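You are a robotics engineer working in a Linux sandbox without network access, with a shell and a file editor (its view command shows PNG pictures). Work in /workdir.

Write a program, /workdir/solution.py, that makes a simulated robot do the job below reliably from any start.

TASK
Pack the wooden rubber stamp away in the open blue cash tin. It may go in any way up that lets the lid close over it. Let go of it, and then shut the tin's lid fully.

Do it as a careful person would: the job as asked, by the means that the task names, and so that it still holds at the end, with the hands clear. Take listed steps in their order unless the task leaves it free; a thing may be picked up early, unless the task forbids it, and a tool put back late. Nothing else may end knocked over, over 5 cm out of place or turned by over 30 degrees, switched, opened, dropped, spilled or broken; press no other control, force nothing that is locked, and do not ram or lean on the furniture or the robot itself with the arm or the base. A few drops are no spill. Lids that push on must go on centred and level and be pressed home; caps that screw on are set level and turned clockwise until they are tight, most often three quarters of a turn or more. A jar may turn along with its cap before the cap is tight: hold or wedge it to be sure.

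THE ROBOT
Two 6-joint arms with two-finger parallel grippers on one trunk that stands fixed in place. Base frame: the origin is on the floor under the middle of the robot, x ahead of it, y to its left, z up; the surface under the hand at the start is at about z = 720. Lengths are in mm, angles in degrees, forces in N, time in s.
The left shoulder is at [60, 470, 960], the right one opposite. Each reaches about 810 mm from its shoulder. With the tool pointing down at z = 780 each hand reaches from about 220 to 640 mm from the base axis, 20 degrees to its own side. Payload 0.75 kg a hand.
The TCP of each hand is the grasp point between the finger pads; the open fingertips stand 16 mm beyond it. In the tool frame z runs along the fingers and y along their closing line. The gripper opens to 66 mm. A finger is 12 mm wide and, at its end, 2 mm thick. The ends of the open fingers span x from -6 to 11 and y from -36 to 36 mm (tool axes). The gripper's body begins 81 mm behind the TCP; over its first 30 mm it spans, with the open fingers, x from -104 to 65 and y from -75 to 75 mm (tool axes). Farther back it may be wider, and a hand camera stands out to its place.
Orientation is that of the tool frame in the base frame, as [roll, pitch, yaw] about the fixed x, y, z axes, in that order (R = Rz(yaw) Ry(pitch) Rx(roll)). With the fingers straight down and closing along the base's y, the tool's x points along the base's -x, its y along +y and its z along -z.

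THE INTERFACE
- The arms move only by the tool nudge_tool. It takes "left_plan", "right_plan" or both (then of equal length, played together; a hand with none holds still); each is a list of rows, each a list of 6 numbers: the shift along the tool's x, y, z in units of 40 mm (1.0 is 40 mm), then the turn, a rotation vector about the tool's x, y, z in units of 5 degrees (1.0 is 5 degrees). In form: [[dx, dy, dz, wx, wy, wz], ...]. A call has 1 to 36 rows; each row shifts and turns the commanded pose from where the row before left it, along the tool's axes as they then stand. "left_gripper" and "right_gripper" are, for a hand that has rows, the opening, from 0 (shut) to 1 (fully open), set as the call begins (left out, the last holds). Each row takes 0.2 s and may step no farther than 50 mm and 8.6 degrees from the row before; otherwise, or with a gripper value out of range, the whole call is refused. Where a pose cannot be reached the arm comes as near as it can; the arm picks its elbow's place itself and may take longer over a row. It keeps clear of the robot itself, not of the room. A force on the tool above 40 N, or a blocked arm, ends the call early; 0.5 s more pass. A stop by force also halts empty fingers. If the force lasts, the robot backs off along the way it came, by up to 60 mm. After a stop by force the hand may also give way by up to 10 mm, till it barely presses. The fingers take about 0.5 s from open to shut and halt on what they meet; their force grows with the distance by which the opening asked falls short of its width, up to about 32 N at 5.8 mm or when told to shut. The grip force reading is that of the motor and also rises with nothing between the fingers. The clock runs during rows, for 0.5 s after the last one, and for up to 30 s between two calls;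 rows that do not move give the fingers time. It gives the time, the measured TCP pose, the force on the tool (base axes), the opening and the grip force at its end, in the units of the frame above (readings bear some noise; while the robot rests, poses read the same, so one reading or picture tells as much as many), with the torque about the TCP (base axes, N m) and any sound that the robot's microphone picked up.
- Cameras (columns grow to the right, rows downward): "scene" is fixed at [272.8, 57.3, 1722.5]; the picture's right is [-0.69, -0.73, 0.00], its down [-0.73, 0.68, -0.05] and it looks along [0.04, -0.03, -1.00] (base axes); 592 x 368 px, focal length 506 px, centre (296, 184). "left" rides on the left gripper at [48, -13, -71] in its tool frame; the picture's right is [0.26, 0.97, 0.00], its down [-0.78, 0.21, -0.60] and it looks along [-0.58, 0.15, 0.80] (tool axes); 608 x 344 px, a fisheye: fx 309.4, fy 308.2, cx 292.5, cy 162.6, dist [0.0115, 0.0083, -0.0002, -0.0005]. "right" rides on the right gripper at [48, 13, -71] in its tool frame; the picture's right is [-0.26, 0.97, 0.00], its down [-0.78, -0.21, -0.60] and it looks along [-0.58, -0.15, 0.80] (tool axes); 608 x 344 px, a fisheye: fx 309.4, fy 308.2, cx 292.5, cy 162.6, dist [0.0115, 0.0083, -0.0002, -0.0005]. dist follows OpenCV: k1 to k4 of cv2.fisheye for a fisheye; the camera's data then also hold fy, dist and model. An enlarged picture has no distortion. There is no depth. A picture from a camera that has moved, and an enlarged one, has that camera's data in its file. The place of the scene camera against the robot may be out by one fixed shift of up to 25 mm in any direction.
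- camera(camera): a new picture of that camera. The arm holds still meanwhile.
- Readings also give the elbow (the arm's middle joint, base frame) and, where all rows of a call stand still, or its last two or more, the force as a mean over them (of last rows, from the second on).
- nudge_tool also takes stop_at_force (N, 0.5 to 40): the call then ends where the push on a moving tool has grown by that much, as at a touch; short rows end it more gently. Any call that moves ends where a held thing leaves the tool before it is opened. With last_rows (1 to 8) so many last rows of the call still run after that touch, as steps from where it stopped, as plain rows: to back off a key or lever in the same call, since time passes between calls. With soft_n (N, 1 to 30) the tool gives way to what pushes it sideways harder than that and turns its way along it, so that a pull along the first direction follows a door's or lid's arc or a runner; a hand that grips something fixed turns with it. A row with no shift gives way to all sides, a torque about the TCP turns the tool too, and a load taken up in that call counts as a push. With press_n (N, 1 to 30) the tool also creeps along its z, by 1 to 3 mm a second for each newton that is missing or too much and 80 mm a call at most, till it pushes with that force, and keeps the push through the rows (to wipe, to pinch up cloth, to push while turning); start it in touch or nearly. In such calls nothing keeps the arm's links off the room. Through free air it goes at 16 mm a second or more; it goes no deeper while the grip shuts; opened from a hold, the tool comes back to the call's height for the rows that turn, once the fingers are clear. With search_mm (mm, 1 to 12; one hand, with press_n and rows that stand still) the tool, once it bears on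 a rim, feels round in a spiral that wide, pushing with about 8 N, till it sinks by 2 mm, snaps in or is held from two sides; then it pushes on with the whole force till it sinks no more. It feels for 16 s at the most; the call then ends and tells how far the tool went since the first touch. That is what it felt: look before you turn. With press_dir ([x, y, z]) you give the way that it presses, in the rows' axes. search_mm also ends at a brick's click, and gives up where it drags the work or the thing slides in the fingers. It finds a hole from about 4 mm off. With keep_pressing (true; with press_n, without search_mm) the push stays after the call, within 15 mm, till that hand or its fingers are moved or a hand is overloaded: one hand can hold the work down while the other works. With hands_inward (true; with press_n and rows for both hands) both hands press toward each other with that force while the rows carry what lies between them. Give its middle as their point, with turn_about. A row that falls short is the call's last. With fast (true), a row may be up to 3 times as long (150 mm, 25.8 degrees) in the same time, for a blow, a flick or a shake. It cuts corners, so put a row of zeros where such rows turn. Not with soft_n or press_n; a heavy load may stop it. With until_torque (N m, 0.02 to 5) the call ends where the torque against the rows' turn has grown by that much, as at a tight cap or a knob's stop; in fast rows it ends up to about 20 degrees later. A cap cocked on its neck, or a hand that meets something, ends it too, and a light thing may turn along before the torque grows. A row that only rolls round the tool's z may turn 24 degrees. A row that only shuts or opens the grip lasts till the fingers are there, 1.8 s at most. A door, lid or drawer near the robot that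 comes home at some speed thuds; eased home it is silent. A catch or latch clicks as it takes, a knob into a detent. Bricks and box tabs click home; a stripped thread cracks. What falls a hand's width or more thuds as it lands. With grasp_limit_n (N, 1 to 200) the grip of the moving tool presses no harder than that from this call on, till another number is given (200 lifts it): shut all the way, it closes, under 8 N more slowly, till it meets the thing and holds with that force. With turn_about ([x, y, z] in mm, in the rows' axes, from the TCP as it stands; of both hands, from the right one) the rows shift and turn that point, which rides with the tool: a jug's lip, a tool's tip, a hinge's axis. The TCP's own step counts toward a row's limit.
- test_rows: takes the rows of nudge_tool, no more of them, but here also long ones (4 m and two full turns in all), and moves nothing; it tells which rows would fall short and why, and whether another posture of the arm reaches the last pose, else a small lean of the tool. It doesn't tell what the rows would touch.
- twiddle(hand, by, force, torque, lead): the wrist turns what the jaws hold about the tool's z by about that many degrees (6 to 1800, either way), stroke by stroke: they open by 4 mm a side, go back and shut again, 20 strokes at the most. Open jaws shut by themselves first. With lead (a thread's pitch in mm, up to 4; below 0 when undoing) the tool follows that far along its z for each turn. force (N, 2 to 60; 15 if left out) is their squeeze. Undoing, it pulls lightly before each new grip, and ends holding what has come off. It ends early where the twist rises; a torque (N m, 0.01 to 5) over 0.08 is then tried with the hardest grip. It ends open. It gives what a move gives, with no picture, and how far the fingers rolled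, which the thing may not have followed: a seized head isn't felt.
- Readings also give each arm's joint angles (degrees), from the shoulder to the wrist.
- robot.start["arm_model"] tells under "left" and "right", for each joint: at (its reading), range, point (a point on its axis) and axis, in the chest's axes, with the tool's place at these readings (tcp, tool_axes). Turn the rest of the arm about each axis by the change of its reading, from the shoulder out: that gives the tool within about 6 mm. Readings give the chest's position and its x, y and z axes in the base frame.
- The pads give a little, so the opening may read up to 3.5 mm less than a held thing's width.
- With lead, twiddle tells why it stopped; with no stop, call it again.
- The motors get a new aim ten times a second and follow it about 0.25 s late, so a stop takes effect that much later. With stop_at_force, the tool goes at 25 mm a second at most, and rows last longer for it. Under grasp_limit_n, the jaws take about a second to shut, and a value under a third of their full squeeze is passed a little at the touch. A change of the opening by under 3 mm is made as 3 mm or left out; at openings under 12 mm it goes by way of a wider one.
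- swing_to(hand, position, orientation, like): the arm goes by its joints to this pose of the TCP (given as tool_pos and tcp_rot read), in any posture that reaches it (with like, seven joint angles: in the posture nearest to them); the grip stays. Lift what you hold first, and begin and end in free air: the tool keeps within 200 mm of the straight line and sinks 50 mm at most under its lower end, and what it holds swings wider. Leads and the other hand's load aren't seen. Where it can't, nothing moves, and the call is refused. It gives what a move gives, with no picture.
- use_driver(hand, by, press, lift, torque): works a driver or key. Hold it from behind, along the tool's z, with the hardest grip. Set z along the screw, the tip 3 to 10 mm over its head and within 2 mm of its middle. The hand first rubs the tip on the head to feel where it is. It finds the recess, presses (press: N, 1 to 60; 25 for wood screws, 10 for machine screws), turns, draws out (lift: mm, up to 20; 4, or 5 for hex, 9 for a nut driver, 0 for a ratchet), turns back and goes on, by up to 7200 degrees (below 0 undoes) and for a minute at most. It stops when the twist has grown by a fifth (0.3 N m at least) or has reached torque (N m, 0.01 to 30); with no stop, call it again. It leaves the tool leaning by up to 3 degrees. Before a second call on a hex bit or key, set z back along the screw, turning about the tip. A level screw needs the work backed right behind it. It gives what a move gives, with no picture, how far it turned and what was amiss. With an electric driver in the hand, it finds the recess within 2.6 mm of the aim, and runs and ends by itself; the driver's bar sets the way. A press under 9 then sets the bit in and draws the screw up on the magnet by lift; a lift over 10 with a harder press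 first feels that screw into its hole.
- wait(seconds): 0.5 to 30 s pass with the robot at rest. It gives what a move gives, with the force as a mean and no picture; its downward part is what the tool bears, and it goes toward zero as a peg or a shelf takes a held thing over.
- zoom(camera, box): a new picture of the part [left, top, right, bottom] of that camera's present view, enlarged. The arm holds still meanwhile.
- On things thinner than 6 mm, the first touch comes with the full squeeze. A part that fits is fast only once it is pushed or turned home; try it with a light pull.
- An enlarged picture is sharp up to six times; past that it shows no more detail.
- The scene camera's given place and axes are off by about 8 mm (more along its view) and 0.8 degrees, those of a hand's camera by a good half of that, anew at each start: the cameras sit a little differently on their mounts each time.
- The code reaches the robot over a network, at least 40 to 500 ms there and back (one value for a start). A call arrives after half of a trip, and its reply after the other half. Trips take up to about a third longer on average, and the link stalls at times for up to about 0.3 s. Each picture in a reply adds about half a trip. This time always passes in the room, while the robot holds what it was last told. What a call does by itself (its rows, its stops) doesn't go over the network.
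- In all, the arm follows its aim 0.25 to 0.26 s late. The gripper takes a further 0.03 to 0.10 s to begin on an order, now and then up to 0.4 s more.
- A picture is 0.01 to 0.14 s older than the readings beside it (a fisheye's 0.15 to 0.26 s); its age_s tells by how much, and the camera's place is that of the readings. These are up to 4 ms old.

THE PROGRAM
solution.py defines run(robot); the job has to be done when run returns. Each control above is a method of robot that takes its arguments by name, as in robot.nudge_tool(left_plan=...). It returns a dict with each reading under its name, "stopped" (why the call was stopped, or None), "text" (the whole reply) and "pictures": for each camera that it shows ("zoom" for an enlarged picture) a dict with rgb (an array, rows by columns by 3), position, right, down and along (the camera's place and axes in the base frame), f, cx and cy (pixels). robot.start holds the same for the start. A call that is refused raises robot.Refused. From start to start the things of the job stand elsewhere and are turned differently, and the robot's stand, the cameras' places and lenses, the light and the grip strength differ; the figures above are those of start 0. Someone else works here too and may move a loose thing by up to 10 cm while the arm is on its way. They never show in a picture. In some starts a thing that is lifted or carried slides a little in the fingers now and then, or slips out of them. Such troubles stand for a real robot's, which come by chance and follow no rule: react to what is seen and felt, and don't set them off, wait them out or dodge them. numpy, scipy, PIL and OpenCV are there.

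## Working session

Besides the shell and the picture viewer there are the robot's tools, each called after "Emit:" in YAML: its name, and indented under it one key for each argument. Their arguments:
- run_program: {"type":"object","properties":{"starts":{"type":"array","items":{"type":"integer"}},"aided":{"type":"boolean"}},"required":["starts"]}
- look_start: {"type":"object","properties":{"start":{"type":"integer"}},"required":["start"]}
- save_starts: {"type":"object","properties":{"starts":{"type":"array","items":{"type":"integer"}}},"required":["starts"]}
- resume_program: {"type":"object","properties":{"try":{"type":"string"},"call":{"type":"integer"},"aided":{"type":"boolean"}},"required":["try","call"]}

Start 0 reads:
t: 0.0
left_tool_pos: [311.9, 168.4, 1046.3]
left_tcp_rot: [179.6, -0.5, -180.0]
left_ft_force: [0.4, 0.6, -0.1]
left_torque: [0.0, 0.07, 0.01]
left_opening: 66.0
left_grip_force: 0.0
left_joint angles: [50.1, 6.9, 0.0, 84.0, 0.1, 89.7, 50.1]
left_elbow: [121.1, 397.2, 1251.1]
right_tool_pos: [337.0, -109.4, 1045.5]
right_tcp_rot: [-179.3, -0.3, 180.0]
right_ft_force: [-0.6, 0.0, 1.2]
right_torque: [0.01, 0.01, -0.02]
right_opening: 66.0
right_grip_force: 0.1
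right_joint angles: [52.5, 20.0, 0.0, 65.5, -0.1, 95.3, 52.5]
right_elbow: [156.2, -344.1, 1222.0]
chest position: [0.2, -0.0, 959.9]
chest axes: [[1.0, -0.0002, 0.0], [0.0002, 1.0, 0.0], [0.0, 0.0, 1.0]]
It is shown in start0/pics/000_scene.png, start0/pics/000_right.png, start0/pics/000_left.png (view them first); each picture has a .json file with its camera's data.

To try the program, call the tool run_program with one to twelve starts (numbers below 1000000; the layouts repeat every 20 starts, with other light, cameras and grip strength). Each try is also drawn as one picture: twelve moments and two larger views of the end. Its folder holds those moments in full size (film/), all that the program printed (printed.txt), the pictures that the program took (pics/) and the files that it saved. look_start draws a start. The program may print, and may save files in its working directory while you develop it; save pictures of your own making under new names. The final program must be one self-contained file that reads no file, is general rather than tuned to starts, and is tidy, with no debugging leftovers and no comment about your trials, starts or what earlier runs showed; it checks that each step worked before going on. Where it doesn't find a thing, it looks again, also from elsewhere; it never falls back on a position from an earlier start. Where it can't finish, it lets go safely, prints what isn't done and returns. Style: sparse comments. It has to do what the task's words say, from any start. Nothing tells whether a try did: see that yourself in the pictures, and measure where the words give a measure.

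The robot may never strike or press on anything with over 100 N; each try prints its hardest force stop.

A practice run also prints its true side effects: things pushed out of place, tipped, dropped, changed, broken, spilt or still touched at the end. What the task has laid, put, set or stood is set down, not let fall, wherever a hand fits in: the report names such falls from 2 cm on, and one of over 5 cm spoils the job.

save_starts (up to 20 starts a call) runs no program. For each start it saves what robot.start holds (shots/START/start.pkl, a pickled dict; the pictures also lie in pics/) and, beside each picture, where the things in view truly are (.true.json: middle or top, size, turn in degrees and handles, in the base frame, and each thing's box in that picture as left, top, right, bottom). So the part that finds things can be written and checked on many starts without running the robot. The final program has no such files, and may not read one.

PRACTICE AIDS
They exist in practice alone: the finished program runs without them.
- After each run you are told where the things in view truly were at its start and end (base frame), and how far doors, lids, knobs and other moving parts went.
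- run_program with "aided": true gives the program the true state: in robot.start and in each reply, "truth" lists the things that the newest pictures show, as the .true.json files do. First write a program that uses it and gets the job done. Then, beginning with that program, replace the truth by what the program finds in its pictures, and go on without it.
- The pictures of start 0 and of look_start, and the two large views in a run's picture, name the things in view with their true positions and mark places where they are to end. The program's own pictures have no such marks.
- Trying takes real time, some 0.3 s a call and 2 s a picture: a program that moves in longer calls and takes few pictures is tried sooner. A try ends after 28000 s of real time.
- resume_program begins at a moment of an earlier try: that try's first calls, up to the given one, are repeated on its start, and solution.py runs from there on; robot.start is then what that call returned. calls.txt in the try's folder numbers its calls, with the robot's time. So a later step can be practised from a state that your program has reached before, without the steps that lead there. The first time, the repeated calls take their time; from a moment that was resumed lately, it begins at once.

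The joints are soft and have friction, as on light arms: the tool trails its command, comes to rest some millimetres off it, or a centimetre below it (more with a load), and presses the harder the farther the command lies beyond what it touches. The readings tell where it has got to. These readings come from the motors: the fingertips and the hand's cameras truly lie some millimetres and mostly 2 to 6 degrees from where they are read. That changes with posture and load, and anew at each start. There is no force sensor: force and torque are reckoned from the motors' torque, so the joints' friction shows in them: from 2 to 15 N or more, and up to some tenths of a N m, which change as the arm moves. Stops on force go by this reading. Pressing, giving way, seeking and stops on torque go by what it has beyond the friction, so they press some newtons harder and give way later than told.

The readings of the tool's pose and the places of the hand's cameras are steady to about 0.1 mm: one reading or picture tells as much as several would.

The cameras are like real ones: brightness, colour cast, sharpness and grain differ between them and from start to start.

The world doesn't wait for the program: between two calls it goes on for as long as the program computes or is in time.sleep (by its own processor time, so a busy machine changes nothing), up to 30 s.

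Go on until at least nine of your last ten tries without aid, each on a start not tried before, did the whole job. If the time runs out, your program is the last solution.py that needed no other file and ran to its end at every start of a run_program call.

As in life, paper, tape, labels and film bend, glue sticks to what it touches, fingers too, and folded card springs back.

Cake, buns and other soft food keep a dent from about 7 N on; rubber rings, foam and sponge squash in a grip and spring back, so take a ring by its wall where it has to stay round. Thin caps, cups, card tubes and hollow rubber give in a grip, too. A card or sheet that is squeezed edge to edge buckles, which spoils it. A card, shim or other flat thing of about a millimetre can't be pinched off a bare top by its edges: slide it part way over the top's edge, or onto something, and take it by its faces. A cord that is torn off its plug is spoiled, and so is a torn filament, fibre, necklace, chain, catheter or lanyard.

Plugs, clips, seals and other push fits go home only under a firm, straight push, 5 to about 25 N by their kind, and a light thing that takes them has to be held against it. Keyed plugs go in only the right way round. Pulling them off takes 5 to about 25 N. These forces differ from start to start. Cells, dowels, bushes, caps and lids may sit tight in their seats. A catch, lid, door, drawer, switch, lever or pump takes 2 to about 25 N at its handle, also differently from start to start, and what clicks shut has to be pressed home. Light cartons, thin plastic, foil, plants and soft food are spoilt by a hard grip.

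```bash
cd /workdir; ls -laR . | head -50; for f in start0/pics/*.json; do echo $f; cat $f; echo; done; nproc; free -g; python3 -c "import cv2, scipy, numpy, sys; print(cv2.__version__, scipy.__version__, numpy.__version__, sys.version)"; pip list 2>/dev/null
```

```text
.:
total 16
drwxr-xr-x  4 agent agent 4096 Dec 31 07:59 .
drwxr-xr-x 22 root  root  4096 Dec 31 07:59 ..
drwxr-xr-x  2 agent agent 4096 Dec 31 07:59 pics
drwxr-xr-x  3 agent agent 4096 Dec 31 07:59 start0

./pics:
total 8
drwxr-xr-x 2 agent agent 4096 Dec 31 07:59 .
drwxr-xr-x 4 agent agent 4096 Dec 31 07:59 ..

./start0:
total 12
drwxr-xr-x 3 agent agent 4096 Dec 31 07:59 .
drwxr-xr-x 4 agent agent 4096 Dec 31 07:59 ..
drwxr-xr-x 2 agent agent 4096 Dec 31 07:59 pics

./start0/pics:
total 1028
drwxr-xr-x 2 agent agent   4096 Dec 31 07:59 .
drwxr-xr-x 3 agent agent   4096 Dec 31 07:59 ..
-rw-r--r-- 1 agent agent    273 Jan  1  1970 000_left.json
-rw-r--r-- 1 agent agent 333259 Jan  1  1970 000_left.png
-rw-r--r-- 1 agent agent    274 Jan  1  1970 000_right.json
-rw-r--r-- 1 agent agent 316643 Jan  1  1970 000_right.png
-rw-r--r-- 1 agent agent    196 Jan  1  1970 000_scene.json
-rw-r--r-- 1 agent agent 374100 Jan  1  1970 000_scene.png
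start0/pics/000_left.json
{"position": [264.1, 155.5, 1116.9], "right": [-0.2571, 0.9664, 0.0084], "down": [0.7804, 0.2025, 0.5916], "along": [0.5701, 0.1586, -0.8062], "f": 309.4, "cx": 292.5, "cy": 162.6, "fy": 308.2, "dist": [0.0115, 0.0083, -0.0002, -0.0005], "model": "fisheye", "age_s": 0.245}
start0/pics/000_right.json
{"position": [289.0, -95.7, 1116.8], "right": [0.2554, 0.9667, -0.014], "down": [0.7793, -0.1973, 0.5948], "along": [0.5722, -0.1629, -0.8038], "f": 309.4, "cx": 292.5, "cy": 162.6, "fy": 308.2, "dist": [0.0115, 0.0083, -0.0002, -0.0005], "model": "fisheye", "age_s": 0.196}
start0/pics/000_scene.json
{"position": [272.8, 57.3, 1722.5], "right": [-0.6854, -0.7282, 0.0], "down": [-0.7273, 0.6846, -0.0485], "along": [0.0353, -0.0332, -0.9988], "f": 505.5, "cx": 296.0, "cy": 184.0, "age_s": 0.093}
2
               total        used        free      shared  buff/cache   available
Mem:               3           0           3           0           0           3
Swap:              0           0           0
4.12.0 1.16.1 2.3.5 3.13.15 (main, Aug  5 2026, 12:25:43) [GCC 15.3.0]
```

View /workdir/start0/pics/000_scene.png

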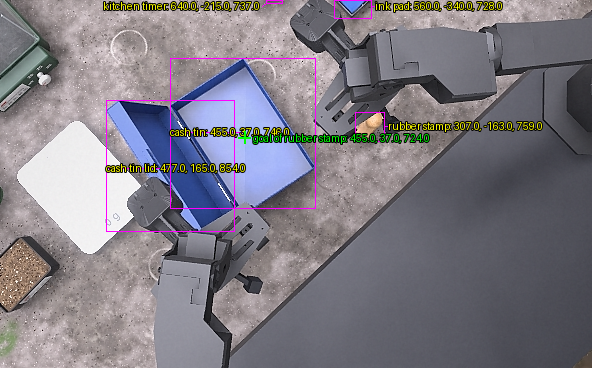

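View /workdir/start0/pics/000_right.png

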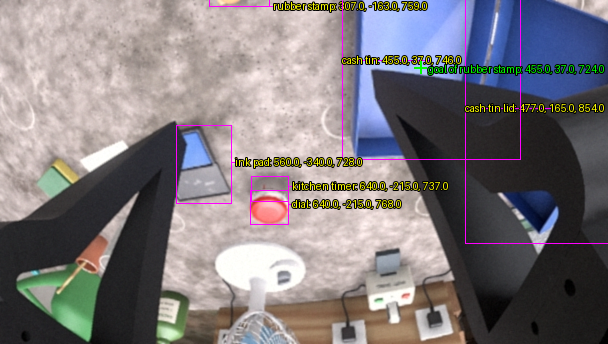

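View /workdir/start0/pics/000_left.png

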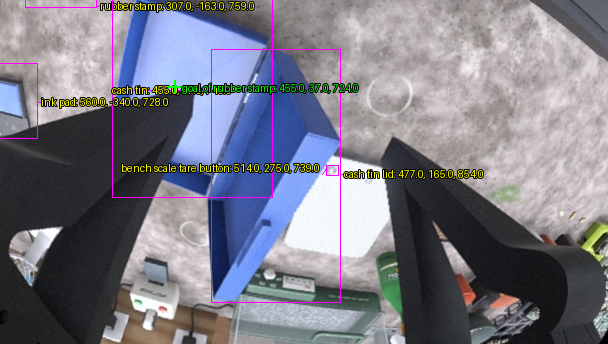

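Emit:
save_starts:
  starts: [0,1,2,3,4,5,6,7,8,9,10,11,12,13,14,15,16,17,18,19]

```text
shots/0: start.pkl, pics/000_scene.true.json, pics/000_right.true.json, pics/000_left.true.json
shots/1: start.pkl, pics/000_scene.true.json, pics/000_right.true.json, pics/000_left.true.json
shots/2: start.pkl, pics/000_scene.true.json, pics/000_right.true.json, pics/000_left.true.json
shots/3: start.pkl, pics/000_scene.true.json, pics/000_right.true.json, pics/000_left.true.json
shots/4: start.pkl, pics/000_scene.true.json, pics/000_right.true.json, pics/000_left.true.json
shots/5: start.pkl, pics/000_scene.true.json, pics/000_right.true.json, pics/000_left.true.json
shots/6: start.pkl, pics/000_scene.true.json, pics/000_right.true.json, pics/000_left.true.json
shots/7: start.pkl, pics/000_scene.true.json, pics/000_right.true.json, pics/000_left.true.json
shots/8: start.pkl, pics/000_scene.true.json, pics/000_right.true.json, pics/000_left.true.json
shots/9: start.pkl, pics/000_scene.true.json, pics/000_right.true.json, pics/000_left.true.json
shots/10: start.pkl, pics/000_scene.true.json, pics/000_right.true.json, pics/000_left.true.json
shots/11: start.pkl, pics/000_scene.true.json, pics/000_right.true.json, pics/000_left.true.json
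shots/12: start.pkl, pics/000_scene.true.json, pics/000_right.true.json, pics/000_left.true.json
shots/13: start.pkl, pics/000_scene.true.json, pics/000_right.true.json, pics/000_left.true.json
shots/14: start.pkl, pics/000_scene.true.json, pics/000_right.true.json, pics/000_left.true.json
shots/15: start.pkl, pics/000_scene.true.json, pics/000_right.true.json, pics/000_left.true.json
shots/16: start.pkl, pics/000_scene.true.json, pics/000_right.true.json, pics/000_left.true.json
shots/17: start.pkl, pics/000_scene.true.json, pics/000_right.true.json, pics/000_left.true.json
shots/18: start.pkl, pics/000_scene.true.json, pics/000_right.true.json, pics/000_left.true.json
shots/19: start.pkl, pics/000_scene.true.json, pics/000_right.true.json, pics/000_left.true.json
```

```bash
cd /workdir; ls shots/0/pics; for c in scene right left; do cat shots/0/pics/000_$c.true.json; echo; done; python3 -c "
import pickle
d=pickle.load(open('shots/0/start.pkl','rb'))
for k,v in d.items():
    if k=='pictures':
        for c,p in v.items(): print(c,{a:(b if a!='rgb' else b.shape) for a,b in p.items()})
    else: print(k,repr(v))
"
```

```text
000_left.json
000_left.png
000_left.true.json
000_right.json
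000_right.png
000_right.true.json
000_scene.json
000_scene.png
000_scene.true.json
{"time_s": 0.0, "things": [{"name": "rubber stamp", "centre": [307.0, -163.0, 759.0], "size": [62.0, 32.0, 78.0], "yaw": 97.0, "tilt": 0, "foot_top_z": [720.0, 798.0], "handles": [[307.0, -163.0, 781.0]], "box": [355, 112, 384, 141]}, {"name": "cash tin", "top": [455.0, 37.0, 724.0], "size": [234.0, 152.0], "yaw": 170.0}, {"name": "cash tin lid", "centre": [477.0, 165.0, 854.0], "handles": [[479.0, 172.0, 940.0]], "moves": "turns", "axis": [-0.99, 0.17, 0.0], "pivot": [470.0, 122.0, 774.0], "now": 105.0, "shut_open": [0.0, 105.0], "box": [106, 100, 234, 231]}, {"name": "cash tin", "centre": [455.0, 37.0, 746.0], "size": [250.0, 168.0, 53.0], "yaw": 170.0, "tilt": 0, "foot_top_z": [720.0, 773.0], "box": [170, 58, 315, 208]}, {"name": "bench scale tare button", "centre": [514.0, 275.0, 739.0], "handles": [[514.0, 275.0, 741.0]], "moves": "slides", "axis": [0.0, 0.0, -1.0], "now": -0.0, "shut_open": [0.0, 2.0]}, {"name": "dial", "centre": [640.0, -215.0, 768.0], "moves": "turns", "axis": [0.0, 0.0, -1.0], "pivot": [640.0, -215.0, 759.0], "now": 0.0, "shut_open": [0.0, 355.0]}, {"name": "kitchen timer", "centre": [640.0, -215.0, 737.0], "size": [62.0, 62.0, 34.0], "yaw": -90.0, "tilt": 0, "foot_top_z": [720.0, 754.0], "box": [266, 0, 282, 3]}, {"name": "ink pad", "centre": [560.0, -340.0, 728.0], "size": [110.0, 144.0, 16.0], "yaw": -90.0, "tilt": 0, "foot_top_z": [720.0, 736.0], "box": [334, 0, 371, 18]}]}
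{"time_s": 0.0, "things": [{"name": "rubber stamp", "centre": [307.0, -163.0, 759.0], "size": [62.0, 32.0, 78.0], "yaw": 97.0, "tilt": 0, "foot_top_z": [720.0, 798.0], "handles": [[307.0, -163.0, 781.0]], "box": [209, -36, 269, 6]}, {"name": "cash tin", "top": [455.0, 37.0, 724.0], "size": [234.0, 152.0], "yaw": 170.0}, {"name": "cash tin lid", "centre": [477.0, 165.0, 854.0], "handles": [[479.0, 172.0, 940.0]], "moves": "turns", "axis": [-0.99, 0.17, 0.0], "pivot": [470.0, 122.0, 774.0], "now": 105.0, "shut_open": [0.0, 105.0], "box": [465, -29, 651, 243]}, {"name": "cash tin", "centre": [455.0, 37.0, 746.0], "size": [250.0, 168.0, 53.0], "yaw": 170.0, "tilt": 0, "foot_top_z": [720.0, 773.0], "box": [342, -41, 520, 159]}, {"name": "bench scale tare button", "centre": [514.0, 275.0, 739.0], "handles": [[514.0, 275.0, 741.0]], "moves": "slides", "axis": [0.0, 0.0, -1.0], "now": -0.0, "shut_open": [0.0, 2.0]}, {"name": "dial", "centre": [640.0, -215.0, 768.0], "moves": "turns", "axis": [0.0, 0.0, -1.0], "pivot": [640.0, -215.0, 759.0], "now": 0.0, "shut_open": [0.0, 355.0], "box": [250, 190, 288, 224]}, {"name": "kitchen timer", "centre": [640.0, -215.0, 737.0], "size": [62.0, 62.0, 34.0], "yaw": -90.0, "tilt": 0, "foot_top_z": [720.0, 754.0], "box": [251, 176, 288, 201]}, {"name": "ink pad", "centre": [560.0, -340.0, 728.0], "size": [110.0, 144.0, 16.0], "yaw": -90.0, "tilt": 0, "foot_top_z": [720.0, 736.0], "box": [176, 125, 231, 203]}]}
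{"time_s": 0.0, "things": [{"name": "rubber stamp", "centre": [307.0, -163.0, 759.0], "size": [62.0, 32.0, 78.0], "yaw": 97.0, "tilt": 0, "foot_top_z": [720.0, 798.0], "handles": [[307.0, -163.0, 781.0]], "box": [25, -45, 96, 7]}, {"name": "cash tin", "top": [455.0, 37.0, 724.0], "size": [234.0, 152.0], "yaw": 170.0}, {"name": "cash tin lid", "centre": [477.0, 165.0, 854.0], "handles": [[479.0, 172.0, 940.0]], "moves": "turns", "axis": [-0.99, 0.17, 0.0], "pivot": [470.0, 122.0, 774.0], "now": 105.0, "shut_open": [0.0, 105.0], "box": [211, 49, 340, 302]}, {"name": "cash tin", "centre": [455.0, 37.0, 746.0], "size": [250.0, 168.0, 53.0], "yaw": 170.0, "tilt": 0, "foot_top_z": [720.0, 773.0], "box": [112, -16, 272, 197]}, {"name": "bench scale tare button", "centre": [514.0, 275.0, 739.0], "handles": [[514.0, 275.0, 741.0]], "moves": "slides", "axis": [0.0, 0.0, -1.0], "now": -0.0, "shut_open": [0.0, 2.0], "box": [326, 165, 338, 175]}, {"name": "dial", "centre": [640.0, -215.0, 768.0], "moves": "turns", "axis": [0.0, 0.0, -1.0], "pivot": [640.0, -215.0, 759.0], "now": 0.0, "shut_open": [0.0, 355.0]}, {"name": "kitchen timer", "centre": [640.0, -215.0, 737.0], "size": [62.0, 62.0, 34.0], "yaw": -90.0, "tilt": 0, "foot_top_z": [720.0, 754.0]}, {"name": "ink pad", "centre": [560.0, -340.0, 728.0], "size": [110.0, 144.0, 16.0], "yaw": -90.0, "tilt": 0, "foot_top_z": [720.0, 736.0], "box": [-24, 63, 37, 138]}]}
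stopped None
text 't: 0.0\nleft_tool_pos: [311.9, 168.4, 1046.3]\nleft_tcp_rot: [179.6, -0.5, -180.0]\nleft_ft_force: [0.4, 0.6, -0.1]\nleft_torque: [0.0, 0.07, 0.01]\nleft_opening: 66.0\nleft_grip_force: 0.0\nleft_joint angles: [50.1, 6.9, 0.0, 84.0, 0.1, 89.7, 50.1]\nleft_elbow: [121.1, 397.2, 1251.1]\nright_tool_pos: [337.0, -109.4, 1045.5]\nright_tcp_rot: [-179.3, -0.3, 180.0]\nright_ft_force: [-0.6, 0.0, 1.2]\nright_torque: [0.01, 0.01, -0.02]\nright_opening: 66.0\nright_grip_force: 0.1\nright_joint angles: [52.5, 20.0, 0.0, 65.5, -0.1, 95.3, 52.5]\nright_elbow: [156.2, -344.1, 1222.0]\nchest position: [0.2, -0.0, 959.9]\nchest axes: [[1.0, -0.0002, 0.0], [0.0002, 1.0, 0.0], [0.0, 0.0, 1.0]]'
t 0.0
left_tool_pos [311.9, 168.4, 1046.3]
left_tcp_rot [179.6, -0.5, -180.0]
left_ft_force [0.4, 0.6, -0.1]
left_torque [0.0, 0.07, 0.01]
left_opening 66.0
left_grip_force 0.0
left_joint angles [50.1, 6.9, 0.0, 84.0, 0.1, 89.7, 50.1]
left_elbow [121.1, 397.2, 1251.1]
right_tool_pos [337.0, -109.4, 1045.5]
right_tcp_rot [-179.3, -0.3, 180.0]
right_ft_force [-0.6, 0.0, 1.2]
right_torque [0.01, 0.01, -0.02]
right_opening 66.0
right_grip_force 0.1
right_joint angles [52.5, 20.0, 0.0, 65.5, -0.1, 95.3, 52.5]
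right_elbow [156.2, -344.1, 1222.0]
chest position [0.2, -0.0, 959.9]
chest axes [[1.0, -0.0002, 0.0], [0.0002, 1.0, 0.0], [0.0, 0.0, 1.0]]
scene {'position': array([ 272.8,   57.3, 1722.5]), 'right': array([-0.6854, -0.7282,  0.    ]), 'down': array([-0.7273,  0.6846, -0.0485]), 'along': array([ 0.0353, -0.0332, -0.9988]), 'f': 505.5, 'cx': 296.0, 'cy': 184.0, 'age_s': 0.093, 'rgb': (368, 592, 3)}
right {'position': array([ 289. ,  -95.7, 1116.8]), 'right': array([ 0.2554,  0.9667, -0.014 ]), 'down': array([ 0.7793, -0.1973,  0.5948]), 'along': array([ 0.5722, -0.1629, -0.8038]), 'f': 309.4, 'cx': 292.5, 'cy': 162.6, 'fy': 308.2, 'dist': array([ 0.0115,  0.0083, -0.0002, -0.0005]), 'model': 'fisheye', 'age_s': 0.196, 'rgb': (344, 608, 3)}
left {'position': array([ 264.1,  155.5, 1116.9]), 'right': array([-0.2571,  0.9664,  0.0084]), 'down': array([0.7804, 0.2025, 0.5916]), 'along': array([ 0.5701,  0.1586, -0.8062]), 'f': 309.4, 'cx': 292.5, 'cy': 162.6, 'fy': 308.2, 'dist': array([ 0.0115,  0.0083, -0.0002, -0.0005]), 'model': 'fisheye', 'age_s': 0.245, 'rgb': (344, 608, 3)}
arm_model {'left': {'at': [50.09, 6.88, 0.0, 84.05, 0.14, 89.75, 50.09], 'range': [[-175.0, 175.0], [-104.0, 70.0], [0.0, 0.0], [2.0, 178.0], [-175.0, 175.0], [-105.0, 126.0], [-175.0, 175.0]], 'point': [[60.0, 470.0, -48.0], [60.0, 470.0, 0.0], [60.0, 470.0, 0.0], [121.0, 397.1, 290.7], [249.3, 243.7, 287.5], [313.4, 167.0, 285.9], [312.4, 167.8, 181.2]], 'axis': [[0.0, 0.0, -1.0], [0.7671, 0.6416, 0.0], [0.0, 0.0, 0.0], [0.7671, 0.6416, 0.0], [-0.6415, 0.767, 0.0161], [0.7671, 0.6416, -0.0024], [0.0093, -0.0075, 0.9999]], 'slides': [False, False, False, False, False, False, False], 'tcp': [311.6, 168.5, 86.2], 'tool_axes': [[-1.0, -0.0008, 0.0085], [-0.0007, 1.0, 0.0075], [-0.0085, 0.0075, -0.9999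]]}, 'right': {'at': [52.53, 20.0, 0.0, 65.48, -0.11, 95.31, 52.46], 'range': [[-175.0, 175.0], [-104.0, 70.0], [0.0, 0.0], [2.0, 178.0], [-175.0, 175.0], [-105.0, 126.0], [-175.0, 175.0]], 'point': [[60.0, -470.0, -48.1], [60.0, -470.0, 0.0], [60.0, -470.0, 0.0], [156.5, -344.2, 261.5], [277.8, -185.9, 277.3], [338.4, -106.8, 285.2], [337.7, -108.1, 180.5]], 'axis': [[0.0, 0.0, 1.0], [-0.7936, 0.6084, 0.0], [0.0, 0.0, 0.0], [-0.7936, 0.6084, 0.0], [0.6065, 0.7912, 0.0788], [-0.7935, 0.6085, -0.0018], [-0.0069, -0.012, -0.9999]], 'slides': [False, False, False, False, False, False, False], 'tcp': [337.1, -109.2, 85.5], 'tool_axes': [[-1.0, -0.0002, 0.0061], [-0.0003, 0.9999, -0.012], [-0.0061, -0.012, -0.9999]]}}
```

```bash
cd /workdir; mkdir -p dev; python3 -c "
import cv2,numpy as np
for part in range(4):
    ims=[]
    for s in range(part*5,part*5+5):
        im=cv2.imread(f'shots/{s}/pics/000_scene.png'); print(s,im.shape)
        im=cv2.resize(im,(640,400)); cv2.putText(im,str(s),(5,25),0,0.9,(0,255,255),2); ims.append(im)
    ims.append(ims[0]*0)
    cv2.imwrite(f'dev/m{part}.png',np.vstack([np.hstack(ims[i:i+2]) for i in range(0,6,2)]))
"
```

```text
0 (368, 592, 3)
1 (368, 592, 3)
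2 (368, 592, 3)
3 (368, 592, 3)
4 (368, 592, 3)
5 (368, 592, 3)
6 (368, 592, 3)
7 (368, 592, 3)
8 (368, 592, 3)
9 (368, 592, 3)
10 (368, 592, 3)
11 (368, 592, 3)
12 (368, 592, 3)
13 (368, 592, 3)
14 (368, 592, 3)
15 (368, 592, 3)
16 (368, 592, 3)
17 (368, 592, 3)
18 (368, 592, 3)
19 (368, 592, 3)
```

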